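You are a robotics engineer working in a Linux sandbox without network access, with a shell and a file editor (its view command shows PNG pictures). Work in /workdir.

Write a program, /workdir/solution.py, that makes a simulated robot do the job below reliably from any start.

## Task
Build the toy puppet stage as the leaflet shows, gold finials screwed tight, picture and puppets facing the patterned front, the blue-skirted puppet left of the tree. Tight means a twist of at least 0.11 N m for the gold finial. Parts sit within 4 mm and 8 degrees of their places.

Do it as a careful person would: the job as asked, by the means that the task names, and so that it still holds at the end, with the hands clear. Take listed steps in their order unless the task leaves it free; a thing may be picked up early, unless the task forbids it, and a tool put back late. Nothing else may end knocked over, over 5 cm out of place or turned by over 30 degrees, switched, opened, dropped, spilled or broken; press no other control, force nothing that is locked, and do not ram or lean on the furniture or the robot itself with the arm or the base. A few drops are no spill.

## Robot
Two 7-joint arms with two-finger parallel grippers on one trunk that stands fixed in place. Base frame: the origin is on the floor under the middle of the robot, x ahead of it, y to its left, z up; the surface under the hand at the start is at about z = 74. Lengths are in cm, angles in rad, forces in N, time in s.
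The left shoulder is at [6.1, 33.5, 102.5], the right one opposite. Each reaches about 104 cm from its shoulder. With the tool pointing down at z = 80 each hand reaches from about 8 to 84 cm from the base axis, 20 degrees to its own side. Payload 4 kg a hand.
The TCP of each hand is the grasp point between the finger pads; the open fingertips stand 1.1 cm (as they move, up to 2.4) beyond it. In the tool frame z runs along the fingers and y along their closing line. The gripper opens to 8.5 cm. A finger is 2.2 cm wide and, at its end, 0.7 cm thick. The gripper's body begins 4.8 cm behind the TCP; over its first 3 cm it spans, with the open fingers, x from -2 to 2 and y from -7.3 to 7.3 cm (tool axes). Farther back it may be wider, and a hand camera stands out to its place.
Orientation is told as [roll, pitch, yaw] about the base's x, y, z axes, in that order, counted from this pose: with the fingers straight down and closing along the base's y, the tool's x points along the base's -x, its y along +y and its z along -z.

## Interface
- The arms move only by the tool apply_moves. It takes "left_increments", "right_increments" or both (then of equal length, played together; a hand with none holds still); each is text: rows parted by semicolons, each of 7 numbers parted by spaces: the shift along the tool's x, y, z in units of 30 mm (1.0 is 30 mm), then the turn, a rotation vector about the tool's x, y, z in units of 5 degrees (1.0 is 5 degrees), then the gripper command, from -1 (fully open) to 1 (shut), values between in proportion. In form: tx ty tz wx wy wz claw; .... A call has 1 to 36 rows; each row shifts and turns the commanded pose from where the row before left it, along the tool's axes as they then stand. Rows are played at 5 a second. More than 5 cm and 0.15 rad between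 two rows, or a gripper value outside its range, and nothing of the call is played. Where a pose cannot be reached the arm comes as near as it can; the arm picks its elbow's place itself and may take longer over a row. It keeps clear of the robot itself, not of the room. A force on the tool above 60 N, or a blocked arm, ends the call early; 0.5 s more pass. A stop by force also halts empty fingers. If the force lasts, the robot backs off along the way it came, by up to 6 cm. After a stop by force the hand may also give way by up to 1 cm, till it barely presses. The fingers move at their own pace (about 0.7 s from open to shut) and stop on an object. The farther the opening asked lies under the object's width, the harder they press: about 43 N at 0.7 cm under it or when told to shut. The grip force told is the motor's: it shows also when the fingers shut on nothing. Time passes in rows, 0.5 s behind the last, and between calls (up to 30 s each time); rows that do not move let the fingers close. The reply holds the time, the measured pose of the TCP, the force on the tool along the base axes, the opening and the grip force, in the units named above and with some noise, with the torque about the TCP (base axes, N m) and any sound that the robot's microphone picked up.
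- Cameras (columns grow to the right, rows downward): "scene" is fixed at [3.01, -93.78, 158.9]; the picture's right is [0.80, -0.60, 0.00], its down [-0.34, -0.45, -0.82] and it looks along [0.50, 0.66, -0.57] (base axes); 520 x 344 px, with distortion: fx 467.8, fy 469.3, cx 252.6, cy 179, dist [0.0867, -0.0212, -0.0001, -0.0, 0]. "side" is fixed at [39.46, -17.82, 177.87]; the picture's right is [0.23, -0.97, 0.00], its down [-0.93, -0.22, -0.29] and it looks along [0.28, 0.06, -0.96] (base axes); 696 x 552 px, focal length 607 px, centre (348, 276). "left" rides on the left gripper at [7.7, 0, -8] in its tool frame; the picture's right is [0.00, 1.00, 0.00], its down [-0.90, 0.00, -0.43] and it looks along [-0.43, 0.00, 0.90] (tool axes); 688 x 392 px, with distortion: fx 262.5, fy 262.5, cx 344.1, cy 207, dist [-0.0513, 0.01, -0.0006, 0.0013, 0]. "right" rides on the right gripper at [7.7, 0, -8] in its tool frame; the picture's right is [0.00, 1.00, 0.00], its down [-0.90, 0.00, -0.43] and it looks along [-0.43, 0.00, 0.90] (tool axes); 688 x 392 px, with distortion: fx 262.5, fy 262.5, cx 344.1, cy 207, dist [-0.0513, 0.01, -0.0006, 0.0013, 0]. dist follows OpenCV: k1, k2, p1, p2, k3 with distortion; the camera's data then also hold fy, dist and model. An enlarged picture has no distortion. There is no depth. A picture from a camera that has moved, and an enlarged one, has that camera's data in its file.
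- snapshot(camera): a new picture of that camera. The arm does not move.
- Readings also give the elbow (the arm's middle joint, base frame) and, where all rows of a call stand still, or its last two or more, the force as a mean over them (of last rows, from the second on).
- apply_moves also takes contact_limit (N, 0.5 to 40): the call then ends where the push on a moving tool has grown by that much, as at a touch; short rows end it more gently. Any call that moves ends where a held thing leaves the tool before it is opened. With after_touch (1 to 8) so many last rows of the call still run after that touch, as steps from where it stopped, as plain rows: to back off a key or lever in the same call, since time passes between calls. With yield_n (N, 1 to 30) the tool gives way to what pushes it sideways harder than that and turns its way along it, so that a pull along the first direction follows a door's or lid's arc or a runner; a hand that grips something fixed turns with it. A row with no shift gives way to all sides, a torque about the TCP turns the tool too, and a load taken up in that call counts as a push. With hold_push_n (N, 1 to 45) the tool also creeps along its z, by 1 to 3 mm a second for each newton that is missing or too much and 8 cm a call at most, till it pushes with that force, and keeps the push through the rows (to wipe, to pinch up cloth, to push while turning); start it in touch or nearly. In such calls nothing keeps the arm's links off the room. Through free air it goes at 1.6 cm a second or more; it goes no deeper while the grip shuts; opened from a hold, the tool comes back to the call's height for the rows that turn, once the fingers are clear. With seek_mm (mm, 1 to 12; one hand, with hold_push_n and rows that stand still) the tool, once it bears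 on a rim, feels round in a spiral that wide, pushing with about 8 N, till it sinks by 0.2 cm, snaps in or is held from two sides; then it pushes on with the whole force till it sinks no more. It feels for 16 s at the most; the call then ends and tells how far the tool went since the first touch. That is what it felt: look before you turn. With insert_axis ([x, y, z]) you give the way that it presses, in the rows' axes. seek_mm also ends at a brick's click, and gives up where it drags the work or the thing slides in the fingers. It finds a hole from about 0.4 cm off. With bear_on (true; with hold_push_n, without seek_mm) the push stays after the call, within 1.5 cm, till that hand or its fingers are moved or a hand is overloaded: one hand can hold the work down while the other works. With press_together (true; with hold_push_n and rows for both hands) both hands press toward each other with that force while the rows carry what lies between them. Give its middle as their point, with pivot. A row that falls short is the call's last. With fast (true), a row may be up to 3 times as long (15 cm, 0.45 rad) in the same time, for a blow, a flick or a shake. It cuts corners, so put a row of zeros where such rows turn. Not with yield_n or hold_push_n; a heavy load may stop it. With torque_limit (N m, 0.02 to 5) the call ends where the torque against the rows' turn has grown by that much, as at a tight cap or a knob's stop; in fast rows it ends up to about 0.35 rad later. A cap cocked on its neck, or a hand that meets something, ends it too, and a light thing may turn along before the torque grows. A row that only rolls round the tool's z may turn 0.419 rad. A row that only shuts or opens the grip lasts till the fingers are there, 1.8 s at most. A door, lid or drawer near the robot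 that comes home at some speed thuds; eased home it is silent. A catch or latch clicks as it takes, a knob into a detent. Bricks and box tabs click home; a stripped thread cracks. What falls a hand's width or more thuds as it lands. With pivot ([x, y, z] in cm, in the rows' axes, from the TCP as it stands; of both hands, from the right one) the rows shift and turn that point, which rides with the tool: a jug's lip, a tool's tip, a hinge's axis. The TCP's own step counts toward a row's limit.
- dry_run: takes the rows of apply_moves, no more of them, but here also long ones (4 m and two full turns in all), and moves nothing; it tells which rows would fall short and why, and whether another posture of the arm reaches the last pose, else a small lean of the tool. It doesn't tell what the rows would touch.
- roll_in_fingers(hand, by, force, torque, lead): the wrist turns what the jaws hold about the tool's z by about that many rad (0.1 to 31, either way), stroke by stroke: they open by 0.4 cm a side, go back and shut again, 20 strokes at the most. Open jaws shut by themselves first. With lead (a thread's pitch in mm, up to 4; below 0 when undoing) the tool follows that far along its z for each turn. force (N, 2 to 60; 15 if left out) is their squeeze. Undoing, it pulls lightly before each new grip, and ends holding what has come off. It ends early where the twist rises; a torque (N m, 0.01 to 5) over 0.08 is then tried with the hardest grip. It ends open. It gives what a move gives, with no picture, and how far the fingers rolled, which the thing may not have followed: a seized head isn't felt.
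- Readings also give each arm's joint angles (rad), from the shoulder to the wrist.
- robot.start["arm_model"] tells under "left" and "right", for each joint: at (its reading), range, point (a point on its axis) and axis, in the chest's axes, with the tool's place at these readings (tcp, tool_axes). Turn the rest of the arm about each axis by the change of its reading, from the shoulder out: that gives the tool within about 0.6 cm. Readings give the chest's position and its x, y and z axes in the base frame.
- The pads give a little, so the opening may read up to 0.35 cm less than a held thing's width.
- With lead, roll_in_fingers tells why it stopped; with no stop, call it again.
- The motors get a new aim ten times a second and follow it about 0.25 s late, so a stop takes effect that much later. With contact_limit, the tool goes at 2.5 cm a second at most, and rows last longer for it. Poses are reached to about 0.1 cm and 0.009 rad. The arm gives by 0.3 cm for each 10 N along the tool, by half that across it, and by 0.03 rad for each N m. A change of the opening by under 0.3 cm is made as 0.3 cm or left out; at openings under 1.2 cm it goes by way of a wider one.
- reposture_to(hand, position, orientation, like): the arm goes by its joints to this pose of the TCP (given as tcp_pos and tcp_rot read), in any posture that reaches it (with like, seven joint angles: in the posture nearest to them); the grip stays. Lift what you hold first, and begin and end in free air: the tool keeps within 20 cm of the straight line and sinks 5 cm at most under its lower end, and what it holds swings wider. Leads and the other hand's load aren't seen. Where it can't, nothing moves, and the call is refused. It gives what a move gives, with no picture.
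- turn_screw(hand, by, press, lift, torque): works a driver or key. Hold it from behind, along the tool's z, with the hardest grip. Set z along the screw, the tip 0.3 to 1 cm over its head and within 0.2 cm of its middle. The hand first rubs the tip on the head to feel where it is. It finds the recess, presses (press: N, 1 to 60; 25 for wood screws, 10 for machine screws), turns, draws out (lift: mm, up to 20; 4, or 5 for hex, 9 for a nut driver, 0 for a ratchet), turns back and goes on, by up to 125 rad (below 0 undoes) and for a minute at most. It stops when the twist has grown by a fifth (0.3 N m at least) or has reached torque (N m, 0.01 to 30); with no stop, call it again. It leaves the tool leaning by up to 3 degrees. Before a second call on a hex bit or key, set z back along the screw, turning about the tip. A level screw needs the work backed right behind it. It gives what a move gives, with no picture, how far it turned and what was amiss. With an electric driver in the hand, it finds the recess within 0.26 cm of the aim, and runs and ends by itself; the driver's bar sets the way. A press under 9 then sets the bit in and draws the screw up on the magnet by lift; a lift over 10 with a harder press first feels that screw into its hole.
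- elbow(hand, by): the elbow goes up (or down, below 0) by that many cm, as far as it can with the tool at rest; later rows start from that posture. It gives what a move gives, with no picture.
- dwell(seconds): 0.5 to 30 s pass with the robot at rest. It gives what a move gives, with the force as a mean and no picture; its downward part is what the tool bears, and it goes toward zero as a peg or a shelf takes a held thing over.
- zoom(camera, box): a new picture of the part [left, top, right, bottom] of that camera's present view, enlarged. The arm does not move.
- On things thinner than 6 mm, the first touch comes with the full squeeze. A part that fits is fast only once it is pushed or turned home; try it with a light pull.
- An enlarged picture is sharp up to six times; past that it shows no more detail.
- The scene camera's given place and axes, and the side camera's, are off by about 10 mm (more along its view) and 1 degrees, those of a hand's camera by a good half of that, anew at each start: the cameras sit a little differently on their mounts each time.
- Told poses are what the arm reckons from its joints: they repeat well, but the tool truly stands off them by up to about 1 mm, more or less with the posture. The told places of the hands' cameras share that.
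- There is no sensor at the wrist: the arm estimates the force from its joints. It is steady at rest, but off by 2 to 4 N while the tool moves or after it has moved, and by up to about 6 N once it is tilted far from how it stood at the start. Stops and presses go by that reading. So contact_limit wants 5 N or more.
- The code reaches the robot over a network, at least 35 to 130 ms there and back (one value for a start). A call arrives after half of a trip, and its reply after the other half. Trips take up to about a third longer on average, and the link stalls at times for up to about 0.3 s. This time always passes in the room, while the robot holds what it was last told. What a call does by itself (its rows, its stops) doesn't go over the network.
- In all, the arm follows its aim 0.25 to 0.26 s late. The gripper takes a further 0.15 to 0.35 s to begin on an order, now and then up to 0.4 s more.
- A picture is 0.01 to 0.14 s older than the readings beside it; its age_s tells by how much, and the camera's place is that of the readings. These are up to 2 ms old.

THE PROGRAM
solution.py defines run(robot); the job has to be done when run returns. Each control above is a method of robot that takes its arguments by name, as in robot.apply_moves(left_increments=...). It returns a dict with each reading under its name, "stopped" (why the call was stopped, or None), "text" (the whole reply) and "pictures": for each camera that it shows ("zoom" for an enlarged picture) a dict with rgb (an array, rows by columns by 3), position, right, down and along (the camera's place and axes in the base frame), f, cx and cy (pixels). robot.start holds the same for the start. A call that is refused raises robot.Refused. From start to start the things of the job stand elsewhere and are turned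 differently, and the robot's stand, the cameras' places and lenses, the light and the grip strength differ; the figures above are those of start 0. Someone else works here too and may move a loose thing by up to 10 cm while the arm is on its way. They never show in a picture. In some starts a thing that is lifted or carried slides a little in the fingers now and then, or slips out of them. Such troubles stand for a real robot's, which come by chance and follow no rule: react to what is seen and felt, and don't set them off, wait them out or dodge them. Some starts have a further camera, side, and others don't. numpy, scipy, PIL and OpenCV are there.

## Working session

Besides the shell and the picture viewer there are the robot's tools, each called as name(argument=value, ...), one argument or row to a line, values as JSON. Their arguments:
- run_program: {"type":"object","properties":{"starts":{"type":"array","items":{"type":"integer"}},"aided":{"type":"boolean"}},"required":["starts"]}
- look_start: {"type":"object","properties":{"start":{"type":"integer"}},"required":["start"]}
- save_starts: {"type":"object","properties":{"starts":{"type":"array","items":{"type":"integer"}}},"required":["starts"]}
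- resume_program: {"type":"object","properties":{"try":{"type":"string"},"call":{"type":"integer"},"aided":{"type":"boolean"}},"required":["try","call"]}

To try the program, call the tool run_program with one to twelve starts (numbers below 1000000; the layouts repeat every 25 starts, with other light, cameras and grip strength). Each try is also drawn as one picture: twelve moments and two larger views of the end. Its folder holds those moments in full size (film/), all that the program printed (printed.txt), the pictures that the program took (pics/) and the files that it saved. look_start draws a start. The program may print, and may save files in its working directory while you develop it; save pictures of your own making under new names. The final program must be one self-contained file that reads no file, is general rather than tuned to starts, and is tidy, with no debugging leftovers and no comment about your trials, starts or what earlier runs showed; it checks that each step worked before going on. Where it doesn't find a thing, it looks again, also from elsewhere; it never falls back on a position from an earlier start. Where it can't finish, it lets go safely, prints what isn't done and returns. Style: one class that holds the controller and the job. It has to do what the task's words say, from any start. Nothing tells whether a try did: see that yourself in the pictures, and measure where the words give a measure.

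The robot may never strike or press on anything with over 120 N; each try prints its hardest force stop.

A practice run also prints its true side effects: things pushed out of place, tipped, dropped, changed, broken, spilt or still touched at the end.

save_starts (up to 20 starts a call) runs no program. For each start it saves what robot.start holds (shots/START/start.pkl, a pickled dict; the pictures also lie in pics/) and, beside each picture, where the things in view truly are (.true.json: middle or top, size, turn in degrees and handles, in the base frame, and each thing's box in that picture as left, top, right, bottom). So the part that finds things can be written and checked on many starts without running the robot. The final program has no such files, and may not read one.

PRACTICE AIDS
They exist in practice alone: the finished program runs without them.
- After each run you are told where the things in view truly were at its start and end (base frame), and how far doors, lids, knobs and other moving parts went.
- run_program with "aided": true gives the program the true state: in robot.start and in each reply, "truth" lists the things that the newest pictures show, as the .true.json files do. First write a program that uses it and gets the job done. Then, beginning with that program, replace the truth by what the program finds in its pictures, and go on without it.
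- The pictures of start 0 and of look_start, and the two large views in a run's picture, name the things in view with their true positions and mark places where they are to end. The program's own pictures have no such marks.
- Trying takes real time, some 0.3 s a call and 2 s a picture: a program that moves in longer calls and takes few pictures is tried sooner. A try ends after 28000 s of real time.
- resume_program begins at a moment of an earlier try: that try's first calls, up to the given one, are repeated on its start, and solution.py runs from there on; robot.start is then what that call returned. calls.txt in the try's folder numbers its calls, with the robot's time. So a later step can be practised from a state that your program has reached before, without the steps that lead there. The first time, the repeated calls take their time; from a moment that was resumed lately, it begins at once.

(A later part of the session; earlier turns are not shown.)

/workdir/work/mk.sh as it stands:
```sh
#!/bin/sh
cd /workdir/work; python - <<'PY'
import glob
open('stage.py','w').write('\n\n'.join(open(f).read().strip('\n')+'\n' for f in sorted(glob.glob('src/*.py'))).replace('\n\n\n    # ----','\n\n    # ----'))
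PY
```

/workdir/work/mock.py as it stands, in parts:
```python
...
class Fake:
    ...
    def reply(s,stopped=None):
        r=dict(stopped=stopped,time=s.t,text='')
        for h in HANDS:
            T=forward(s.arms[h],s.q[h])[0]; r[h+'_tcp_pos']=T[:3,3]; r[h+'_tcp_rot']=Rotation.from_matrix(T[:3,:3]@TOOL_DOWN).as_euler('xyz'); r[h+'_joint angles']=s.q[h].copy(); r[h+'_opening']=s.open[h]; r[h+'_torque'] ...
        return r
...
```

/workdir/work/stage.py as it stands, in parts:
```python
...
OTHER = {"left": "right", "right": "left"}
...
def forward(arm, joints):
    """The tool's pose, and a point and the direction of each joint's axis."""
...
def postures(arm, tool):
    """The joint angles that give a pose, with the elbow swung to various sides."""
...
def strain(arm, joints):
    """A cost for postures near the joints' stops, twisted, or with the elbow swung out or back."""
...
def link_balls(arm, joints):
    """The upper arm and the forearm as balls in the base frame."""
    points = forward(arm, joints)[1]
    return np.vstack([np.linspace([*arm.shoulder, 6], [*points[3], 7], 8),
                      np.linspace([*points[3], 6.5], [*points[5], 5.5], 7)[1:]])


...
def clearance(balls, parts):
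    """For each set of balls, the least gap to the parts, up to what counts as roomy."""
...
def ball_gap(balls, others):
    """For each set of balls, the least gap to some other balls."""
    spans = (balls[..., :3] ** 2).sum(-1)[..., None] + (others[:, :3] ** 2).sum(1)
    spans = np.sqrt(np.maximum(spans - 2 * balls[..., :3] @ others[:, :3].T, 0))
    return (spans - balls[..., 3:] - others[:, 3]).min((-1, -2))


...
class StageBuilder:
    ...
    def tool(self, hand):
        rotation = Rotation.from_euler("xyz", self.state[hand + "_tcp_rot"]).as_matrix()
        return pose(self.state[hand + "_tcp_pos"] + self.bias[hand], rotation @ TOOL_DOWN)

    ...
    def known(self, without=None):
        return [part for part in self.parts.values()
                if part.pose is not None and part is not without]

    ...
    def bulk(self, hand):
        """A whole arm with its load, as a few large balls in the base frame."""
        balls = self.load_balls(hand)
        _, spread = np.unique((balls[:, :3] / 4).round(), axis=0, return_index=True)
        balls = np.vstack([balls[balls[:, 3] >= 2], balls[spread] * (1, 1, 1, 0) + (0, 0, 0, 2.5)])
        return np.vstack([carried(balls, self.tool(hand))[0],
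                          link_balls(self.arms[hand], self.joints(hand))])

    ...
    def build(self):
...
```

```bash
cd /workdir/work; export OMP_NUM_THREADS=1 OPENBLAS_NUM_THREADS=1; cat > stress.py <<'EOF'
from mock import *
class S(Mock):
    inner=0
    def travel(s,hand,goals,then=(),right_of_way=True,needed=True):
        if np.random.random()<.25:
            arm=s.arms[hand]; Q=postures(arm,s.tool(hand)); Q=Q[(Q[:,1]>0)&(strain(arm,Q)<2.5)] if len(Q) else Q
            Q=[q for q in Q if clearance(link_balls(arm,q),s.known(s.held[hand])+s.room)>3 and ball_gap(link_balls(arm,q),s.bulk(OTHER[hand]))>3]
            if len(Q): s.robot.q[hand]=Q[np.random.randint(len(Q))].copy(); s.robot.cmd[hand]=forward(arm,s.robot.q[hand])[0]; s.state={**s.state,**s.robot.reply()}
        return super().travel(hand,goals,then,right_of_way,needed)
for n in eval(sys.argv[1]):
    np.random.seed(n); m=S(n)
    try: m.build()
    except Exception: traceback.print_exc()
    print(n,sum(p.done for p in m.parts.values()),m.robot.reps,round(m.robot.t),flush=True)
EOF
(timeout 280 python stress.py "range(0,25,4)" > o1.txt 2>&1 &) ; (timeout 280 python stress.py "range(1001,1008)" > o2.txt 2>&1 &); cat src/c_seeing.py
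```

```text
# --------------------------------------------------------------------------------- seeing

def tones(colours):
    logs = np.log(colours + 0.06)
    return np.stack([logs[..., 0] - logs[..., 1], logs[..., 1] - logs[..., 2], logs.mean(-1)], -1)


def likeness(tone, colour):
    """From 0 to 1: how well tones suit a colour."""
    misfit = (((tone - TONE[colour]) / SPREAD[colour]) ** 2).sum(-1)
    return 1 / (1 + (misfit / 3.5) ** 3)


def camera_of(picture):
    axes = np.transpose([picture["right"], picture["down"], picture["along"]])
    return pose(picture["position"], Rotation.from_matrix(axes).as_matrix())


def project(view, points):
    """Column, row and depth of points in a picture."""
    local = (points - view.pose[:3, 3]) @ view.pose[:3, :3]
    depth = local[..., 2]
    scale = view.f / np.maximum(depth, 0.5)
    return local[..., 0] * scale + view.cx, local[..., 1] * scale + view.cy, depth


def rays_of(view, columns, rows):
    local = np.c_[(columns - view.cx) / view.f, (rows - view.cy) / view.f, np.ones(len(rows))]
    return unit(local) @ view.pose[:3, :3].T


def pixels(view, points):
    """The pixels that points fall on, and whether the picture shows them past the robot."""
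    column, row, depth = project(view, points)
    height, width = view.cover.shape
    inside = (column > 3) & (column < width - 4) & (row > 3) & (row < height - 4) & (depth > 2)
    row, column = (np.where(inside, value + 0.5, 0).astype(int) for value in (row, column))
    return row, column, inside & (view.cover[row, column] > depth)


def table_grey(view, rgb):
    """The bare table's colour, which all colours in that camera's pictures are taken against."""
    row, column, seen = pixels(view, grid(np.arange(52, 80), np.arange(-50, 35), [TABLE_Z]))
    colours = np.float64(rgb[row[seen], column[seen]])
    tint = np.ptp(np.log(colours + 10), axis=1)
    return np.median(colours[tint <= np.median(tint)], 0)


def ball_depth(eye, rays, balls):
    """How far rays go before they meet one of the robot's balls."""
    centres, radii = np.float32(balls[:, :3] - eye), np.float32(balls[:, 3] * 1.1 + 0.1)
    span, middle = norm(centres, axis=1), unit(rays.mean(0))
    cone = np.arccos(np.clip((rays @ middle).min(), -1, 1))
    near = (span > radii + 1.2) & (np.arccos(np.clip(unit(centres) @ middle, -1, 1))
                                   < cone + 1.6 * radii / span)
    along = np.float32(rays) @ centres[near].T
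    met = (along > 0) & (along ** 2 > (span ** 2 - radii ** 2)[near])
    return np.where(met, along, np.inf).min(1, initial=np.inf)


def robot_cover(view, balls, size):
    """The depth at which the robot's own links block each pixel."""
    rows, columns = (np.arange(2, side, 5) for side in size)
    rays = rays_of(view, *grid(rows, columns).T[::-1])
    depth = ball_depth(view.pose[:3, 3], rays, balls) * (rays @ view.pose[:3, 2])
    return cv2.resize(np.float32(depth.reshape(len(rows), -1)), size[::-1],
                      interpolation=cv2.INTER_NEAREST)


def colour_maps(view):
    if view.maps is None:
        tone = tones(cv2.GaussianBlur(view.image, (0, 0), 0.7))
        view.maps = np.array([likeness(tone, k) for k in range(len(COLOURS))], np.float16)
    return view.maps


def template(form, frame, view, level=None, count=160):
    """Points of a part's look from a camera: in its colours within, not in them just outside.

    Whatever lies under the height `level` is taken as hidden in a socket.
    """
    eye = view.pose[:3, 3]
    ahead = unit(place(frame, form.middle) - eye)
    across = unit(np.cross(ahead, Z + 0.01 * X))
    lens = Record(pose=pose(eye, np.c_[across, np.cross(ahead, across), ahead]), cx=0, cy=0,
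                  f=norm(place(frame, form.middle) - eye) / form.grain)
    column, row, _ = project(lens, place(frame, form.corners))
    axes = [np.arange(max(v.min(), -45) - 1.5, min(v.max(), 45) + 2) for v in (column, row)]
    size = [len(axis) for axis in axes]
    rays = rays_of(lens, *grid(*axes).T)
    depth, hit = cast(form, place(inv(frame), eye), rays @ frame[:3, :3])
    inside = np.isfinite(depth)
    depth[~inside] = 0
    if level is not None:
        inside &= eye[2] + rays[:, 2] * depth > level
    colour = np.where(inside, form.colour[hit] + 1, 0)
    near_colour, near_depth = (
        cv2.dilate((value * inside).astype(np.float32).reshape(size), np.ones((3, 3))).ravel()
        for value in (colour, depth))
    colour = np.where(inside, colour, near_colour).astype(int) - 1
    inner = inside & ~form.hole[hit]
    weight = np.where(inner, np.maximum(np.bincount(colour[inner], minlength=len(COLOURS)),
                                        10)[colour] ** -0.4, 0)
    ring = ~inside & (colour >= 0)
    weight = weight / (weight.sum() + 1e-9) - 0.7 * ring / max(ring.sum(), 1)
    order = np.lexsort((np.random.default_rng(0).random(len(weight)), weight))
    total = np.cumsum(np.abs(weight[order]))
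    picked = order[np.searchsorted(total, (np.arange(count) + 0.5) / count * total[-1])]
    points = eye + rays[picked] * np.where(inside, depth, near_depth)[picked, None]
    return Record(points=place(inv(frame), points), colour=colour[picked],
                  weight=np.sign(weight[picked]) * total[-1] / count)


def copies(frame, offsets):
    frames = np.repeat(frame[None], len(offsets), 0)
    frames[:, :3, 3] += offsets
    return frames


def agreement(views, templates, frames):
    """How well the pictures bear out each of several poses of a part: about 0 to 1."""
    score, shown = 0, 0
    for view, look in zip(views, templates):
        points = look.points @ frames[:, :3, :3].transpose(0, 2, 1) + frames[:, None, :3, 3]
        row, column, seen = pixels(view, points)
        score = score + (colour_maps(view)[look.colour, row, column] * seen) @ look.weight
        shown = shown + seen @ np.maximum(look.weight, 0)
    return score / np.maximum(shown, 0.6)


def match(form, views, frames, shifts, axis, level=None):
    """The best pose among `frames` moved by `shifts`, refined by turning about `axis`."""
    def best_of(templates, trials):
        scores = agreement(views, templates, trials)
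        return scores.max(), trials[scores.argmax()]

    def looks(frame):
        return [template(form, frame, view, level) for view in views]

    nearby = grid(spaced(2, 1), spaced(2, 1)) @ square_to(axis)
    found = sorted((best_of(looks(frame), copies(frame, shifts)) for frame in frames),
                   key=lambda entry: -entry[0])[:3]
    for k, (score, frame) in enumerate(found):
        for step in (0.7 * form.grain, 0.3 * form.grain):
            twists = spaced(2, 1) * step / form.radius * 1.5
            trials = [copies(about(place(frame, form.middle), twist * axis) @ frame,
                             nearby * step) for twist in twists]
            score, frame = best_of(looks(frame), np.vstack(trials))
        found[k] = score, frame
    return max(found, key=lambda entry: entry[0])


def home_in(form, views, frame):
    """Improves a rough pose in all six freedoms, by the pictures' colours alone."""
    draws = np.random.default_rng(0).normal(size=(6, 300, 6)) * np.repeat([1, 1.5 / form.radius], 3)
    for steps in draws * np.geomspace(1, 0.2, 6)[:, None, None]:
        centred, looks = frame @ pose(form.middle), [template(form, frame, view) for view in views]
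        trials = centred @ np.array([nudge(step) for step in steps]) @ pose(-form.middle)
        step = steps[np.argsort(-agreement(views, looks, trials))[:8]].mean(0)
        frame = centred @ nudge(step) @ pose(-form.middle)
    return frame


def heat_map(form, views, rest, places):
    """The turns of a resting part, and how well each suits the pictures at each of many places."""
    middle, count = places.mean(0), int(np.clip(10 * form.radius, 60, 160))
    frames, heat = [pose(rotation=turn(yaw * Z)) @ resting(form, rest) for yaw in form.yaws], []
    for frame in frames:
        looks = [template(form, shifted(frame, middle), view, None, count) for view in views]
        heat.append(agreement(views, looks, copies(frame, places)))
    return frames, np.array(heat)


def likely_places(form, views, rest, places, spacing, odds=0):
    """The few of many places, each with a turn, that look most like a part resting there."""
    (frames, heat), peaks = heat_map(form, views, rest, places), []
    heat += odds
    for _ in range(3):
        k, best = np.unravel_index(heat.argmax(), heat.shape)
        peaks.append(shifted(frames[k], places[best]))
        heat[:, norm(places - places[best], axis=1) < spacing] = -9
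    return peaks


def likely_turns(form, views, rests, places):
    """The ways in which a part may well lie near a known place."""
    options = [(row.max(), shifted(frame, places[row.argmax()])) for rest in rests
               for frame, row in zip(*heat_map(form, views, rest, places))]
    options.sort(key=lambda option: -option[0])
    return [frame for score, frame in options[:24] if score >= options[0][0] - 0.15]


def masked(view, parts):
    """A picture without the places that some things take up in it; of a board, only the edges go.
    The table's colour counts for little in it, and so do the boards' colours where these lie."""
    cover, maps = view.cover.copy(), colour_maps(view).copy()
    maps[likeness(0, slice(None)) > 0.5] *= 0.3
    for part in parts:
        column, row, depth = project(view, place(part.pose, part.form.ends))
        ends = np.int32(np.dstack([column, row]) + 0.5)
        hull = cv2.convexHull(ends.reshape(-1, 2))
        if depth.min() > 2 and part.name in PACKINGS:
            area = cv2.fillConvexPoly(np.zeros(cover.shape), hull, 1)
            maps *= 1 - 0.7 * area * maps[part.form.colour].max(0)
            cv2.polylines(cover, list(ends), False, 0, int(0.4 * view.f / depth.mean()) + 1)
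        elif depth.min() > 2:
            cv2.fillConvexPoly(cover, hull, 0)
    return Record(**{**vars(view), "cover": cover, "maps": maps})


def blocked(eye, points, parts, margin=0.2):
    """Which points a camera cannot see for the parts in front of them."""
    reach, rays = norm(points - eye, axis=1), unit(points - eye)
    hidden = np.zeros(len(points), bool)
    for part in parts:
        near = norm(np.cross(rays, place(part.pose, part.form.middle) - eye), axis=1)
        near = near < part.form.radius
        if near.any():
            depth, _ = cast(part.form, place(inv(part.pose), eye), rays[near] @ part.pose[:3, :3])
            hidden[near] |= depth < reach[near] - margin
    return hidden


def doubt(sights):
    """How unsure a point's place over the table is, when it is seen along some lines."""
    sights = np.reshape(sights, (-1, 3))
    known = np.diag([0.02, 0.02, 0.1]) + len(sights) * np.eye(3) - sights.T @ sights
    return np.sqrt(np.trace(inv(known)[:2, :2]))


def outline(part, view, parts):
    """Visible points of a part's outline, with the outward normal and inner colour of each."""
    form, eye = part.form, place(inv(part.pose), view.pose[:3, 3])
    facing = form.sides[..., :3] @ eye + form.sides[..., 3] > 0
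    edges = np.flatnonzero(facing[:, 0] != facing[:, 1])
    start, span = form.ends[edges, 0], form.ends[edges, 1] - form.ends[edges, 0]
    spacing = max(0.1, 5 * norm(eye - form.middle) / view.f)
    counts = np.ceil(norm(span, axis=1) / spacing).astype(int)
    of = np.repeat(np.arange(len(edges)), counts)
    share = (np.arange(len(of)) - (np.cumsum(counts) - counts)[of] + 0.5) / counts[of]
    points, owner = start[of] + share[:, None] * span[of], form.owner[edges][of]
    length = norm(np.cross(span[of], unit(points - eye)), axis=1) / counts[of]
    normal = unit(np.cross(span[of], points - eye))
    normal *= np.sign((normal * form.sides[edges, :, :3].sum(1)[of]).sum(1))[:, None]
    rounded = np.abs(normal) * form.rounding[owner]
    points -= normal * (rounded.sum(1) - norm(rounded, axis=1))[:, None]
    normal[form.hole[owner]] *= -1
    keep = np.flatnonzero(pixels(view, place(part.pose, points))[2] & (length > 0.02))
    keep = keep[~blocked(view.pose[:3, 3], place(part.pose, points[keep]), parts)]
    (depth, beside), (inner_depth, inner) = (
        cast(form, eye, unit(points[keep] + offset * normal[keep] - eye)) for offset in (0.07, -0.12))
    colour, hole = form.colour[owner[keep]], form.hole[owner[keep]] | form.hole[beside]
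    seam = np.isfinite(depth) & ((form.colour[beside] == colour) & ~hole | form.vague[beside])
    keep = keep[~seam & np.isfinite(inner_depth) & (form.colour[inner] == colour) & ~form.vague[inner]]
    return Record(points=place(part.pose, points[keep]), length=length[keep],
                  normal=normal[keep] @ part.pose[:3, :3].T, colour=form.colour[owner[keep]])


def find_edges(view, edge, reach):
    """Adds to each outline point the offsets and strengths of the three best edges near it."""
    column, row, depth = project(view, edge.points)
    normal = edge.normal @ view.pose[:3, :2]
    scale = view.f / (depth * norm(normal, axis=1))
    step = max(0.6, reach * np.median(scale) / 16)
    normal, offsets = unit(normal), spaced(20, 1) * step
    image = cv2.GaussianBlur(view.image, (0, 0), max(0.7, 0.6 * step))
    profile = 0
    for aside in (-2, 0, 2):
        at = [centre[:, None] + normal[:, k, None] * offsets + sign * aside * normal[:, 1 - k, None]
              for k, centre, sign in ((0, column, 1), (1, row, -1))]
        profile = profile + cv2.remap(image, *np.float32(at), cv2.INTER_LINEAR,
                                      borderMode=cv2.BORDER_REPLICATE) / 3
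    slope = norm(profile[:, 2:] - profile[:, :-2], axis=2) / (profile[:, 1:-1].mean(2) + 0.3)
    like = likeness(tones(profile), edge.colour[:, None])
    before, peak, after = slope[:, 1:-3], slope[:, 2:-2], slope[:, 3:-1]
    strength = np.tanh(peak / 0.25) * (0.1 + like[:, :-6]) * (1 - 0.6 * like[:, 6:])
    strength *= (peak > before) & (peak >= after)
    where = offsets[3:-3] + step * (after - before) / (2 * (2 * peak - before - after) + 1e-9)
    best = np.argsort(-strength, axis=1)[:, :3]
    edge.strength = np.take_along_axis(strength, best, 1)
    edge.offset = np.take_along_axis(where, best, 1) / scale[:, None] * (edge.strength > 0)
    edge.noise = np.hypot(0.02, 0.7 / scale)


def leverage(frame, edge):
    """How outline points move along their normals with a small motion of a frame."""
    arms = np.cross(edge.points - frame[:3, 3], edge.normal)
    return np.c_[edge.normal @ frame[:3, :3], arms @ frame[:3, :3]]


def nudge(step):
    return pose(step[:3], turn(step[3:]))


def in_view(part, view):
    column, row, depth = project(view, place(part.pose, part.form.middle))
    height, width = view.cover.shape
    margin = 1.5 * part.form.radius * view.f / max(depth - part.form.radius, 1)
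    return -margin < column < width + margin and -margin < row < height + margin


def fit(freedoms, views, parts, reaches=(0.45, 0.18), mounts=None):
    """Moves parts so that their outlines lie on the pictures' edges.

    `freedoms` holds (group, frame, spreads): how far a group of parts may move together along
    and about the frame's axes. Each picture may be a little off by itself; with `mounts`, the
    cameras' places on the hands are fitted too. A part's `fit` tells how much of its visible
    outline was found, and its `seen` how long that outline is.
    """
    groups, frames, spreads = (list(column) for column in zip(*freedoms))
    member = {part.name: [any(other is part for other in group) for group in groups]
              for part in parts}
    moving = [part for part in parts if any(member[part.name])]
    spreads += [(0.08,) * 3 + (0.0015,) * 3] * len(views)
    spreads += [(0.7,) * 3 + (0.015,) * 3] * (2 if mounts else 0)
    stiffness = np.ravel(spreads) ** -2.0
    moved = np.zeros(len(stiffness))
    for part in moving:
        part.fit = part.seen = 0.0
    for reach in reaches:
        edges = []
        for (v, view), (p, part) in itertools.product(enumerate(views), enumerate(moving)):
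            edge = outline(part, view, parts) if in_view(part, view) else None
            if edge and len(edge.points):
                find_edges(view, edge, reach)
                slopes = np.zeros((len(edge.points), len(spreads), 6))
                for g in np.flatnonzero(member[part.name]):
                    slopes[:, g] = leverage(frames[g], edge)
                slopes[:, len(groups) + v] = -leverage(view.pose, edge)
                if mounts:
                    slopes[:, HANDS.index(view.hand) - 2] = slopes[:, len(groups) + v]
                worth = edge.length * 2 / (1 + edge.length.sum() / 8)
                edges.append((slopes.reshape(len(slopes), -1), edge.offset, edge.strength,
                              edge.noise, edge.length, worth, np.full(len(slopes), p)))
        if not edges:
            return
        slopes, offset, strength, noise, length, worth, owner = map(np.concatenate, zip(*edges))
        step = np.zeros(len(stiffness))
        for blur in np.r_[reach * 0.6 * 0.72 ** np.arange(8), 0, 0]:
            width = np.hypot(blur, 1.5 * noise)[:, None]
            odds = strength * np.exp(-0.5 * ((offset - (slopes @ step)[:, None]) / width) ** 2)
            found = odds.sum(1) / (odds.sum(1) + 0.1)
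            target = (odds * offset).sum(1) / (odds.sum(1) + 1e-12)
            weighted = slopes.T * (found * worth / (noise ** 2 + (blur / 3) ** 2))
            step = np.linalg.solve(weighted @ slopes + np.diag(stiffness),
                                   weighted @ target - stiffness * moved)
        moved += step
        steps = step.reshape(-1, 6)
        for g, group in enumerate(groups):
            change = frames[g] @ nudge(steps[g]) @ inv(frames[g])
            frames[g] = change @ frames[g]
            for part in group:
                part.pose = change @ part.pose
        for p, part in enumerate(moving):
            part.seen = length[owner == p].sum()
            part.fit = (found * length)[owner == p].sum() / (part.seen + 1)
        for v, view in enumerate(views):
            shared = steps[HANDS.index(view.hand) - 2] if mounts else 0
            view.pose = view.pose @ nudge(steps[len(groups) + v] + shared)
        for k, hand in enumerate(HANDS if mounts else ()):
            mounts[hand] = mounts[hand] @ nudge(steps[k - 2])


def fluting(view, finial):
    """The ripple of light and shade round a finial's cone. Its phase turns with the flutes."""
    angles, radii = grid(np.arange(120) * np.pi / 60, np.linspace(0.4, 1.1, 12)).T
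    cone = np.c_[radii * np.cos(angles), radii * np.sin(angles), 3.03 - 1.275 * radii]
    row, column, _ = pixels(view, finial.pose[:3, 3] + cone)
    shade = np.log(view.image[row, column].sum(1) + 0.1).reshape(120, -1)
    return np.fft.fft(shade, axis=0)[FLUTES - 2:FLUTES + 3]


def borne_out(parts):
    """The share of some fitted parts' outlines that was found; middling if little was in view."""
    return (sum(part.fit * part.seen for part in parts) + 1.5) / (sum(part.seen for part in parts) + 3)


def trial(part, frame, spreads, views, parts, reaches):
    """A copy of a part, fitted from a guessed pose and given a score by outline and colours."""
    guess = Record(**{**vars(part), "pose": frame})
    others = [item for item in parts if item is not part]
    fit([([guess], *spreads)], [Record(**vars(view)) for view in views], others + [guess], reaches)
    looks = [template(part.form, guess.pose, view) for view in views]
    guess.score = guess.fit + agreement(views, looks, guess.pose[None])[0]
    return guess
```

```bash
cd /workdir/work; sleep 215; cat o1.txt o2.txt
```

```text
0 12 39 1733
4 12 20 1442
8 12 28 1538
12 12 14 1357
16 12 37 1697
20 12 28 1535
1001 12 39 1760
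1002 12 40 1796
1003 12 16 1368
1004 12 12 1309
1005 12 17 1435
1006 12 5 1178
```

```bash
cd /workdir/work; export OMP_NUM_THREADS=1 OPENBLAS_NUM_THREADS=1; sh mk.sh && awk 'length>104' stage.py; cp stage.py ../solution.py; rm -rf src_055; cp -r src src_055; cp stage.py final_055.py; (nohup nice -n 19 python stress.py "list(range(1,25,2))+list(range(1010,1040))" > m0.txt 2>&1 &)
```

```text
(no output)
```

run_program(
  starts=[812,813,814,815,816,817,818,819,820,821,822,823],
)

```text
start 812: the program ran to its end; ended at 878 s after 742 calls; force stops 0; side effects: stage backdrop is still touched; picture: runs/055_start812/film.png
truly, at the start (base frame, cm): stage floor middle [67.5, -11.0, 75.2], turned -99.0 degrees; grooved stage post middle [84.7, 24.5, 84.2], turned -86.0 degrees; black trestle middle [74.7, 23.8, 77.4], turned -86.0 degrees; grooved stage post middle [85.4, 14.5, 84.2], turned 94.0 degrees; black trestle middle [75.5, 13.8, 77.4], turned -86.0 degrees; painted backdrop middle [76.4, -47.5, 81.8], turned -93.0 degrees; carved gable middle [58.1, 2.7, 76.7], turned -122.0 degrees; green banana trunk middle [48.2, -36.2, 75.4], turned -117.0 degrees; blue-skirted little puppet middle [65.4, -54.9, 79.7], turned -93.0 degrees; leaf-shaped tree middle [66.2, -37.9, 80.0], turned -93.0 degrees; red-faced little puppet middle [65.7, -46.4, 79.7], turned -93.0 degrees; gold finial middle [62.2, 33.2, 75.5], turned -62.0 degrees; gold finial middle [59.9, 17.1, 75.5], turned -119.0 degrees
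truly, at the end (base frame, cm): stage floor middle [67.5, -11.0, 75.2], turned -99.0 degrees; grooved stage post middle [78.6, 0.4, 77.4], turned -103.0 degrees; black trestle middle [74.7, 23.8, 77.4], turned -86.0 degrees; grooved stage post middle [69.7, -24.1, 84.4], turned 80.0 degrees; black trestle middle [75.5, 13.8, 77.4], turned -86.0 degrees; painted backdrop middle [38.5, -26.5, 93.5], turned -79.0 degrees; carved gable middle [58.1, 2.7, 76.7], turned -122.0 degrees; green banana trunk middle [48.2, -36.2, 75.4], turned -117.0 degrees; blue-skirted little puppet middle [65.4, -54.9, 79.7], turned -93.0 degrees; leaf-shaped tree middle [66.2, -37.9, 80.0], turned -93.0 degrees; red-faced little puppet middle [65.7, -46.4, 79.7], turned -93.0 degrees; gold finial middle [62.2, 33.2, 75.5], turned -62.0 degrees; gold finial middle [59.9, 17.1, 75.5], turned -119.0 degrees; figure holder middle [70.5, -47.2, 75.1], turned -93.0 degrees
the backdrop would not go home
the backdrop has slid too far in the fingers to be put in
the backdrop would not go home
the backdrop would not go home
the backdrop has slid too far in the fingers to be put in
the backdrop would not go home
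the backdrop has slid too far in the fingers to be put in
the right hand has no clear way
the right hand has no clear way
the right hand has no clear way
the right hand has no clear way
the right hand has no clear way
the right hand has no clear way
the right hand has no clear way
Not done: backdrop, gable, right finial, left finial, right trestle, left trestle, trunk, tree, blue puppet, red puppet

start 813: the program ran to its end; ended at 1279 s after 910 calls; force stops 0; side effects: none; picture: runs/055_start813/film.png
truly, at the start (base frame, cm): stage floor middle [67.5, -11.0, 75.2], turned -99.0 degrees; grooved stage post middle [80.9, 26.6, 84.2], turned -81.0 degrees; black trestle middle [71.1, 25.0, 77.4], turned -81.0 degrees; grooved stage post middle [82.5, 16.7, 84.2], turned 99.0 degrees; black trestle middle [72.6, 15.1, 77.4], turned -81.0 degrees; painted backdrop middle [69.0, -42.9, 81.8], turned -90.0 degrees; carved gable middle [54.9, 4.2, 76.7], turned -84.0 degrees; green banana trunk middle [46.4, -31.8, 75.4], turned -100.0 degrees; blue-skirted little puppet middle [58.4, -50.9, 79.7], turned -90.0 degrees; leaf-shaped tree middle [58.3, -33.9, 80.0], turned -90.0 degrees; red-faced little puppet middle [58.3, -42.4, 79.7], turned -90.0 degrees; gold finial middle [61.9, 30.3, 75.5], turned -70.0 degrees; gold finial middle [53.9, 24.4, 75.5], turned -95.0 degrees; post holder middle [76.3, 20.8, 75.1], turned -81.0 degrees; figure holder middle [63.1, -42.9, 75.1], turned -90.0 degrees
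truly, at the end (base frame, cm): stage floor middle [67.6, -11.0, 75.2], turned -99.0 degrees; grooved stage post middle [73.7, 0.6, 84.5], turned -103.0 degrees; black trestle middle [65.4, -1.4, 77.6], turned -99.0 degrees; grooved stage post middle [69.7, -24.0, 84.5], turned 77.0 degrees; black trestle middle [62.3, -19.5, 77.6], turned -99.0 degrees; painted backdrop middle [71.7, -11.7, 83.8], turned -99.0 degrees; carved gable middle [71.7, -11.7, 94.1], turned -99.0 degrees; green banana trunk middle [63.9, -10.4, 79.7], turned -99.0 degrees; blue-skirted little puppet middle [64.9, -4.9, 84.6], turned -99.0 degrees; leaf-shaped tree middle [63.9, -10.4, 84.9], turned -99.0 degrees; red-faced little puppet middle [63.0, -16.0, 84.6], turned -101.0 degrees; gold finial middle [73.8, 0.6, 94.4], turned -131.0 degrees; gold finial middle [69.6, -24.1, 94.4], turned -156.0 degrees; figure holder middle [63.1, -42.9, 75.1], turned -90.0 degrees; post holder middle [76.3, 20.8, 75.1], turned -81.0 degrees
The stage is built.

start 814: the program ran to its end; ended at 1291 s after 902 calls; force stops 0; side effects: none; picture: runs/055_start814/film.png
truly, at the start (base frame, cm): stage floor middle [67.5, -11.0, 75.2], turned -99.0 degrees; grooved stage post middle [86.0, 20.3, 84.2], turned -110.0 degrees; black trestle middle [76.6, 23.7, 77.4], turned -110.0 degrees; grooved stage post middle [82.6, 10.9, 84.2], turned 70.0 degrees; black trestle middle [73.2, 14.3, 77.4], turned -110.0 degrees; painted backdrop middle [70.0, -47.1, 81.8], turned -121.0 degrees; carved gable middle [54.8, -4.2, 76.7], turned -89.0 degrees; green banana trunk middle [48.4, -32.1, 75.4], turned -96.0 degrees; blue-skirted little puppet middle [56.8, -48.5,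 79.7], turned -121.0 degrees; leaf-shaped tree middle [65.4, -33.9, 80.0], turned -121.0 degrees; red-faced little puppet middle [61.0, -41.2, 79.7], turned -121.0 degrees; gold finial middle [64.8, 24.2, 75.5], turned -106.0 degrees; gold finial middle [53.0, 15.1, 75.5], turned -81.0 degrees; figure holder middle [64.9, -44.1, 75.1], turned -121.0 degrees
truly, at the end (base frame, cm): stage floor middle [67.6, -11.1, 75.2], turned -99.0 degrees; grooved stage post middle [73.8, 0.6, 84.4], turned -103.0 degrees; black trestle middle [65.4, -1.3, 77.6], turned -99.0 degrees; grooved stage post middle [69.7, -24.0, 84.5], turned 77.0 degrees; black trestle middle [62.3, -19.5, 77.6], turned -100.0 degrees; painted backdrop middle [71.7, -11.7, 83.8], turned -99.0 degrees; carved gable middle [71.7, -11.7, 94.1], turned -99.0 degrees; green banana trunk middle [63.9, -10.3, 79.7], turned -100.0 degrees; blue-skirted little puppet middle [64.9, -4.8, 84.6], turned -100.0 degrees; leaf-shaped tree middle [63.9, -10.3, 84.9], turned -100.0 degrees; red-faced little puppet middle [62.9, -15.9, 84.6], turned -100.0 degrees; gold finial middle [73.8, 0.6, 94.4], turned -154.0 degrees; gold finial middle [69.7, -24.1, 94.4], turned 0.0 degrees; figure holder middle [64.9, -44.1, 75.1], turned -121.0 degrees
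The stage is built.

start 815: the program ran to its end; ended at 1230 s after 896 calls; force stops 0; side effects: none; picture: runs/055_start815/film.png
truly, at the start (base frame, cm): stage floor middle [67.5, -11.0, 75.2], turned -99.0 degrees; grooved stage post middle [79.9, 22.0, 84.2], turned -73.0 degrees; black trestle middle [70.3, 19.2, 77.4], turned -73.0 degrees; grooved stage post middle [82.8, 12.4, 84.2], turned 107.0 degrees; black trestle middle [73.2, 9.6, 77.4], turned -73.0 degrees; painted backdrop middle [68.1, -47.3, 81.8], turned -104.0 degrees; carved gable middle [53.9, -4.3, 76.7], turned -76.0 degrees; green banana trunk middle [47.3, -30.2, 75.4], turned -92.0 degrees; blue-skirted little puppet middle [55.9, -52.6, 79.7], turned -104.0 degrees; leaf-shaped tree middle [59.8, -36.0, 80.0], turned -104.0 degrees; red-faced little puppet middle [57.8, -44.3, 79.7], turned -104.0 degrees; gold finial middle [56.6, 29.3, 75.5], turned -125.0 degrees; gold finial middle [58.4, 11.8, 75.5], turned -75.0 degrees; figure holder middle [62.3, -45.9, 75.1], turned -104.0 degrees
truly, at the end (base frame, cm): stage floor middle [67.6, -11.0, 75.2], turned -99.0 degrees; grooved stage post middle [73.7, 0.6, 84.4], turned -103.0 degrees; black trestle middle [65.3, -1.3, 77.6], turned -100.0 degrees; grooved stage post middle [69.7, -24.0, 84.5], turned 77.0 degrees; black trestle middle [62.3, -19.5, 77.6], turned -100.0 degrees; painted backdrop middle [71.7, -11.7, 83.8], turned -99.0 degrees; carved gable middle [71.7, -11.6, 94.1], turned -99.0 degrees; green banana trunk middle [63.8, -10.3, 79.7], turned -100.0 degrees; blue-skirted little puppet middle [64.8, -4.8, 84.6], turned -100.0 degrees; leaf-shaped tree middle [63.8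, -10.3, 84.9], turned -100.0 degrees; red-faced little puppet middle [62.9, -15.8, 84.6], turned -101.0 degrees; gold finial middle [73.8, 0.7, 94.4], turned -101.0 degrees; gold finial middle [69.6, -24.1, 94.4], turned 26.0 degrees; figure holder middle [62.3, -45.9, 75.1], turned -103.0 degrees
The stage is built.

start 816: the program ran to its end; ended at 1278 s after 910 calls; force stops 0; side effects: none; picture: runs/055_start816/film.png
truly, at the start (base frame, cm): stage floor middle [67.8, -10.8, 75.2], turned -99.0 degrees; grooved stage post middle [79.7, 26.4, 84.2], turned -71.0 degrees; black trestle middle [70.3, 23.1, 77.4], turned -71.0 degrees; grooved stage post middle [83.0, 17.0, 84.2], turned 109.0 degrees; black trestle middle [73.6, 13.6, 77.4], turned -71.0 degrees; painted backdrop middle [66.6, -47.1, 81.8], turned -104.0 degrees; carved gable middle [59.1, -1.0, 76.7], turned -102.0 degrees; green banana trunk middle [47.0, -28.8, 75.4], turned -99.0 degrees; blue-skirted little puppet middle [54.4, -52.4, 79.7], turned -104.0 degrees; leaf-shaped tree middle [58.4, -35.9, 80.0], turned -104.0 degrees; red-faced little puppet middle [56.3, -44.1, 79.7], turned -104.0 degrees; gold finial middle [59.7, 32.9, 75.5], turned -75.0 degrees; gold finial middle [54.9, 16.7, 75.5], turned -123.0 degrees; figure holder middle [60.9, -45.7, 75.1], turned -104.0 degrees
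truly, at the end (base frame, cm): stage floor middle [67.8, -10.8, 75.2], turned -99.0 degrees; grooved stage post middle [73.8, 0.9, 84.5], turned -103.0 degrees; black trestle middle [65.5, -1.1, 77.6], turned -98.0 degrees; grooved stage post middle [70.1, -23.8, 84.4], turned 78.0 degrees; black trestle middle [62.7, -19.4, 77.6], turned -99.0 degrees; painted backdrop middle [72.0, -11.5, 83.8], turned -98.0 degrees; carved gable middle [72.0, -11.4, 94.1], turned -98.0 degrees; green banana trunk middle [64.1, -10.2, 79.7], turned -98.0 degrees; blue-skirted little puppet middle [65.1, -4.6, 84.6], turned -99.0 degrees; leaf-shaped tree middle [64.2, -10.1, 84.9], turned -99.0 degrees; red-faced little puppet middle [63.3, -15.7, 84.6], turned -100.0 degrees; gold finial middle [73.9, 1.0, 94.4], turned 137.0 degrees; gold finial middle [70.1, -23.9, 94.4], turned 167.0 degrees; figure holder middle [60.8, -45.7, 75.1], turned -104.0 degrees
truly, parts that move: desk fan vanes turns from 0 (shut) to 180 (open) degrees: 0 at the start, 0 to 0 on the way, 0 at the end; desk fan speed dial turns from 0 (shut) to 120 (open) degrees: 0 at the start, 0 to 0 on the way, 0 at the end
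The stage is built.

start 817: the program ran to its end; ended at 1271 s after 917 calls; force stops 0; side effects: none; picture: runs/055_start817/film.png
truly, at the start (base frame, cm): stage floor middle [67.5, -11.0, 75.2], turned -99.0 degrees; grooved stage post middle [78.2, 22.6, 84.2], turned -66.0 degrees; black trestle middle [69.0, 18.5, 77.4], turned -66.0 degrees; grooved stage post middle [82.3, 13.5, 84.2], turned 114.0 degrees; black trestle middle [73.1, 9.4, 77.4], turned -66.0 degrees; painted backdrop middle [72.4, -48.1, 81.8], turned -90.0 degrees; carved gable middle [55.2, -4.1, 76.7], turned -114.0 degrees; green banana trunk middle [47.6, -32.6, 75.4], turned -106.0 degrees; blue-skirted little puppet middle [61.8, -56.2, 79.7], turned -90.0 degrees; leaf-shaped tree middle [61.6, -39.1, 80.0], turned -90.0 degrees; red-faced little puppet middle [61.7, -47.7, 79.7], turned -90.0 degrees; gold finial middle [65.1, 29.9, 75.5], turned -72.0 degrees; gold finial middle [54.7, 24.7, 75.5], turned -126.0 degrees; figure holder middle [66.4, -48.1, 75.1], turned -90.0 degrees
truly, at the end (base frame, cm): stage floor middle [67.5, -11.0, 75.2], turned -100.0 degrees; grooved stage post middle [73.7, 0.6, 84.4], turned -104.0 degrees; black trestle middle [65.4, -1.3, 77.6], turned -100.0 degrees; grooved stage post middle [69.6, -24.0, 84.4], turned 77.0 degrees; black trestle middle [62.3, -19.5, 77.6], turned -100.0 degrees; painted backdrop middle [71.7, -11.7, 83.8], turned -99.0 degrees; carved gable middle [71.7, -11.7, 94.1], turned -99.0 degrees; green banana trunk middle [63.8, -10.4, 79.7], turned -100.0 degrees; blue-skirted little puppet middle [64.8, -4.9, 84.6], turned -100.0 degrees; leaf-shaped tree middle [63.9,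 -10.4, 84.9], turned -99.0 degrees; red-faced little puppet middle [62.9, -16.0, 84.6], turned -101.0 degrees; gold finial middle [73.8, 0.7, 94.4], turned -147.0 degrees; gold finial middle [69.6, -24.1, 94.4], turned -175.0 degrees; figure holder middle [66.4, -48.1, 75.1], turned -90.0 degrees
The stage is built.

start 818: the program ran to its end; ended at 1386 s after 941 calls; force stops 0; side effects: none; picture: runs/055_start818/film.png
truly, at the start (base frame, cm): stage floor middle [67.5, -11.0, 75.2], turned -99.0 degrees; grooved stage post middle [75.4, 18.1, 84.2], turned -126.0 degrees; black trestle middle [67.3, 23.9, 77.4], turned -126.0 degrees; grooved stage post middle [69.6, 10.0, 84.2], turned 54.0 degrees; black trestle middle [61.5, 15.8, 77.4], turned -126.0 degrees; painted backdrop middle [70.9, -45.5, 81.8], turned -100.0 degrees; carved gable middle [56.3, -5.0, 76.7], turned -106.0 degrees; green banana trunk middle [47.1, -31.0, 75.4], turned -105.0 degrees; blue-skirted little puppet middle [59.1, -51.7, 79.7], turned -100.0 degrees; leaf-shaped tree middle [61.9, -34.9, 80.0], turned -100.0 degrees; red-faced little puppet middle [60.4, -43.3, 79.7], turned -100.0 degrees; gold finial middle [65.5, 33.0, 75.5], turned -107.0 degrees; gold finial middle [53.8, 11.9, 75.5], turned -132.0 degrees; figure holder middle [65.0, -44.5, 75.1], turned -100.0 degrees; post holder middle [68.1, 17.2, 75.1], turned -126.0 degrees
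truly, at the end (base frame, cm): stage floor middle [67.6, -11.0, 75.2], turned -99.0 degrees; grooved stage post middle [73.7, 0.6, 84.4], turned -104.0 degrees; black trestle middle [65.3, -1.3, 77.6], turned -99.0 degrees; grooved stage post middle [69.7, -24.0, 84.4], turned 77.0 degrees; black trestle middle [62.4, -19.5, 77.6], turned -99.0 degrees; painted backdrop middle [71.7, -11.7, 83.8], turned -99.0 degrees; carved gable middle [71.7, -11.6, 94.1], turned -99.0 degrees; green banana trunk middle [63.9, -10.3, 79.7], turned -99.0 degrees; blue-skirted little puppet middle [64.9, -4.8, 84.6], turned -102.0 degrees; leaf-shaped tree middle [63.9, -10.3, 84.9], turned -99.0 degrees; red-faced little puppet middle [62.9, -15.8, 84.6], turned -102.0 degrees; gold finial middle [73.8, 0.7, 94.4], turned -156.0 degrees; gold finial middle [69.7, -24.1, 94.4], turned -154.0 degrees; figure holder middle [65.1, -44.5, 75.1], turned -100.0 degrees; post holder middle [68.1, 17.2, 75.1], turned -126.0 degrees
the trunk slipped out of the fingers
The stage is built.

start 819: the program ran to its end; ended at 1443 s after 945 calls; force stops 0; side effects: none; picture: runs/055_start819/film.png
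truly, at the start (base frame, cm): stage floor middle [67.5, -11.0, 75.2], turned -99.0 degrees; grooved stage post middle [85.3, 18.7, 84.2], turned -128.0 degrees; black trestle middle [77.5, 24.9, 77.4], turned -128.0 degrees; grooved stage post middle [79.1, 10.8, 84.2], turned 52.0 degrees; black trestle middle [71.3, 17.0, 77.4], turned -128.0 degrees; painted backdrop middle [68.2, -43.7, 81.8], turned -95.0 degrees; carved gable middle [57.1, 0.3, 76.7], turned -111.0 degrees; green banana trunk middle [47.3, -30.9, 75.4], turned -106.0 degrees; blue-skirted little puppet middle [56.9, -50.7, 79.7], turned -95.0 degrees; leaf-shaped tree middle [58.3, -33.8, 80.0], turned -95.0 degrees; red-faced little puppet middle [57.5, -42.2, 79.7], turned -95.0 degrees; gold finial middle [64.3, 29.0, 75.5], turned -73.0 degrees; gold finial middle [56.4, 23.2, 75.5], turned -91.0 degrees; post holder middle [77.9, 18.2, 75.1], turned -128.0 degrees; figure holder middle [62.2, -43.1, 75.1], turned -95.0 degrees
truly, at the end (base frame, cm): stage floor middle [67.6, -11.1, 75.2], turned -99.0 degrees; grooved stage post middle [73.7, 0.6, 84.5], turned -103.0 degrees; black trestle middle [65.4, -1.3, 77.6], turned -99.0 degrees; grooved stage post middle [69.7, -24.0, 84.5], turned 77.0 degrees; black trestle middle [62.4, -19.6, 77.6], turned -99.0 degrees; painted backdrop middle [71.7, -11.7, 83.8], turned -99.0 degrees; carved gable middle [71.7, -11.7, 94.1], turned -99.0 degrees; green banana trunk middle [63.9, -10.4, 79.7], turned 81.0 degrees; blue-skirted little puppet middle [64.9, -4.9, 84.6], turned -100.0 degrees; leaf-shaped tree middle [63.9, -10.4, 84.9], turned -99.0 degrees; red-faced little puppet middle [63.0, -16.0, 84.6], turned -100.0 degrees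; gold finial middle [73.8, 0.7, 94.4], turned -91.0 degrees; gold finial middle [69.7, -24.1, 94.4], turned -64.0 degrees; figure holder middle [62.2, -43.1, 75.1], turned -95.0 degrees
the trunk slipped out of the fingers
The stage is built.

start 820: the program ran to its end; ended at 1305 s after 913 calls; force stops 0; side effects: none; picture: runs/055_start820/film.png
truly, at the start (base frame, cm): stage floor middle [67.5, -11.0, 75.2], turned -99.0 degrees; grooved stage post middle [80.4, 21.3, 84.2], turned -82.0 degrees; black trestle middle [70.5, 20.0, 77.4], turned -82.0 degrees; grooved stage post middle [81.8, 11.4, 84.2], turned 98.0 degrees; black trestle middle [71.9, 10.0, 77.4], turned -82.0 degrees; painted backdrop middle [68.6, -43.3, 81.8], turned -81.0 degrees; carved gable middle [56.7, -4.3, 76.7], turned -88.0 degrees; green banana trunk middle [47.4, -32.0, 75.4], turned -102.0 degrees; blue-skirted little puppet middle [59.5, -52.9, 79.7], turned -81.0 degrees; leaf-shaped tree middle [56.6, -36.2, 80.0], turned -81.0 degrees; red-faced little puppet middle [58.0, -44.6, 79.7], turned -81.0 degrees; gold finial middle [66.0, 30.3, 75.5], turned -78.0 degrees; gold finial middle [61.2, 26.1, 75.5], turned -124.0 degrees; post holder middle [75.6, 15.6, 75.1], turned -82.0 degrees
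truly, at the end (base frame, cm): stage floor middle [67.6, -11.1, 75.2], turned -99.0 degrees; grooved stage post middle [73.8, 0.5, 84.4], turned -103.0 degrees; black trestle middle [65.4, -1.3, 77.6], turned -99.0 degrees; grooved stage post middle [69.7, -24.1, 84.4], turned 77.0 degrees; black trestle middle [62.3, -19.6, 77.6], turned -100.0 degrees; painted backdrop middle [71.7, -11.8, 83.8], turned -99.0 degrees; carved gable middle [71.8, -11.7, 94.1], turned -99.0 degrees; green banana trunk middle [63.9, -10.3, 79.7], turned -99.0 degrees; blue-skirted little puppet middle [64.9, -4.8, 84.6], turned -100.0 degrees; leaf-shaped tree middle [63.9, -10.3, 84.9], turned -99.0 degrees; red-faced little puppet middle [63.0, -15.9, 84.6], turned -100.0 degrees; gold finial middle [73.8, 0.6, 94.4], turned -103.0 degrees; gold finial middle [69.7, -24.2, 94.4], turned 115.0 degrees; figure holder middle [62.7, -44.3, 75.1], turned -81.0 degrees
The stage is built.

start 821: the program ran to its end; ended at 1335 s after 937 calls; force stops 0; side effects: none; picture: runs/055_start821/film.png
truly, at the start (base frame, cm): stage floor middle [67.5, -11.0, 75.2], turned -99.0 degrees; grooved stage post middle [82.4, 17.4, 84.2], turned -124.0 degrees; black trestle middle [74.0, 22.9, 77.4], turned -124.0 degrees; grooved stage post middle [76.9, 9.0, 84.2], turned 56.0 degrees; black trestle middle [68.5, 14.5, 77.4], turned -124.0 degrees; painted backdrop middle [68.6, -47.8, 81.8], turned -121.0 degrees; carved gable middle [53.3, -2.8, 76.7], turned -106.0 degrees; green banana trunk middle [47.2, -33.2, 75.4], turned -102.0 degrees; blue-skirted little puppet middle [55.4, -49.3, 79.7], turned -121.0 degrees; leaf-shaped tree middle [64.0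, -34.6, 80.0], turned -121.0 degrees; red-faced little puppet middle [59.7, -42.0, 79.7], turned -121.0 degrees; gold finial middle [61.6, 24.7, 75.5], turned -87.0 degrees; gold finial middle [57.8, 17.8, 75.5], turned -81.0 degrees; figure holder middle [63.5, -44.8, 75.1], turned -121.0 degrees; post holder middle [75.0, 16.2, 75.1], turned -124.0 degrees
truly, at the end (base frame, cm): stage floor middle [67.6, -11.0, 75.2], turned -99.0 degrees; grooved stage post middle [73.7, 0.6, 84.5], turned -103.0 degrees; black trestle middle [65.3, -1.3, 77.6], turned -99.0 degrees; grooved stage post middle [69.7, -24.0, 84.5], turned 77.0 degrees; black trestle middle [62.3, -19.5, 77.6], turned -99.0 degrees; painted backdrop middle [71.7, -11.7, 83.8], turned -99.0 degrees; carved gable middle [71.7, -11.7, 94.1], turned -99.0 degrees; green banana trunk middle [63.8, -10.3, 79.7], turned -99.0 degrees; blue-skirted little puppet middle [64.8, -4.8, 84.6], turned -99.0 degrees; leaf-shaped tree middle [63.8, -10.3, 84.9], turned -100.0 degrees; red-faced little puppet middle [62.8, -15.8, 84.6], turned -100.0 degrees; gold finial middle [73.8, 0.7, 94.4], turned -108.0 degrees; gold finial middle [69.7, -24.1, 94.4], turned -58.0 degrees; figure holder middle [63.5, -44.8, 75.1], turned -121.0 degrees
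The stage is built.

start 822: the program ran to its end; ended at 1324 s after 889 calls; force stops 0; side effects: none; picture: runs/055_start822/film.png
truly, at the start (base frame, cm): stage floor middle [67.5, -11.0, 75.2], turned -99.0 degrees; grooved stage post middle [82.8, 28.1, 84.2], turned -81.0 degrees; black trestle middle [72.9, 26.5, 77.4], turned -81.0 degrees; grooved stage post middle [84.4, 18.2, 84.2], turned 99.0 degrees; black trestle middle [74.5, 16.6, 77.4], turned -81.0 degrees; painted backdrop middle [69.5, -44.8, 81.8], turned -100.0 degrees; carved gable middle [54.7, -1.9, 76.7], turned -115.0 degrees; green banana trunk middle [48.2, -29.8, 75.4], turned -101.0 degrees; blue-skirted little puppet middle [57.7, -50.8, 79.7], turned -100.0 degrees; leaf-shaped tree middle [60.6, -34.1, 80.0], turned -100.0 degrees; red-faced little puppet middle [59.1, -42.4, 79.7], turned -100.0 degrees; gold finial middle [56.8, 31.5, 75.5], turned -100.0 degrees; gold finial middle [61.5, 27.2, 75.5], turned -90.0 degrees; post holder middle [78.2, 22.3, 75.1], turned -81.0 degrees
truly, at the end (base frame, cm): stage floor middle [67.6, -11.0, 75.2], turned -99.0 degrees; grooved stage post middle [73.7, 0.6, 84.4], turned -104.0 degrees; black trestle middle [65.3, -1.3, 77.6], turned -99.0 degrees; grooved stage post middle [69.7, -24.0, 84.4], turned 77.0 degrees; black trestle middle [62.3, -19.5, 77.6], turned -99.0 degrees; painted backdrop middle [71.7, -11.7, 83.8], turned -99.0 degrees; carved gable middle [71.6, -11.7, 94.1], turned -99.0 degrees; green banana trunk middle [63.8, -10.4, 79.7], turned -99.0 degrees; blue-skirted little puppet middle [64.8, -4.8, 84.6], turned -99.0 degrees; leaf-shaped tree middle [63.9, -10.3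, 84.9], turned -100.0 degrees; red-faced little puppet middle [62.9, -15.9, 84.6], turned -101.0 degrees; gold finial middle [73.7, 0.7, 94.4], turned -88.0 degrees; gold finial middle [69.6, -24.1, 94.4], turned -99.0 degrees; figure holder middle [63.7, -43.8, 75.1], turned -100.0 degrees
The stage is built.

start 823: the program ran to its end; ended at 1252 s after 882 calls; force stops 0; side effects: none; picture: runs/055_start823/film.png
truly, at the start (base frame, cm): stage floor middle [67.5, -11.0, 75.2], turned -99.0 degrees; grooved stage post middle [88.3, 23.7, 84.2], turned -110.0 degrees; black trestle middle [78.9, 27.1, 77.4], turned -110.0 degrees; grooved stage post middle [84.9, 14.3, 84.2], turned 70.0 degrees; black trestle middle [75.5, 17.7, 77.4], turned -110.0 degrees; painted backdrop middle [68.3, -46.3, 81.8], turned -97.0 degrees; carved gable middle [58.9, 0.5, 76.7], turned -95.0 degrees; green banana trunk middle [48.3, -31.7, 75.4], turned -112.0 degrees; blue-skirted little puppet middle [56.8, -52.9, 79.7], turned -97.0 degrees; leaf-shaped tree middle [58.8, -36.0, 80.0], turned -97.0 degrees; red-faced little puppet middle [57.7, -44.5, 79.7], turned -97.0 degrees; gold finial middle [60.1, 32.0, 75.5], turned -135.0 degrees; gold finial middle [55.2, 22.3, 75.5], turned -66.0 degrees; figure holder middle [62.4, -45.6, 75.1], turned -97.0 degrees; post holder middle [81.4, 20.9, 75.1], turned -110.0 degrees
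truly, at the end (base frame, cm): stage floor middle [67.5, -10.9, 75.2], turned -99.0 degrees; grooved stage post middle [73.7, 0.7, 84.5], turned -103.0 degrees; black trestle middle [65.2, -1.2, 77.6], turned -99.0 degrees; grooved stage post middle [69.7, -23.9, 84.4], turned 77.0 degrees; black trestle middle [62.3, -19.4, 77.6], turned -99.0 degrees; painted backdrop middle [71.7, -11.6, 83.8], turned -99.0 degrees; carved gable middle [71.7, -11.6, 94.1], turned -99.0 degrees; green banana trunk middle [63.8, -10.2, 79.7], turned -99.0 degrees; blue-skirted little puppet middle [64.7, -4.7, 84.6], turned -100.0 degrees; leaf-shaped tree middle [63.8, -10.2, 84.9], turned -99.0 degrees; red-faced little puppet middle [62.9, -15.7, 84.6], turned -99.0 degrees; gold finial middle [73.7, 0.8, 94.4], turned 174.0 degrees; gold finial middle [69.7, -24.0, 94.4], turned -125.0 degrees; figure holder middle [62.4, -45.5, 75.1], turned -97.0 degrees
The stage is built.
```

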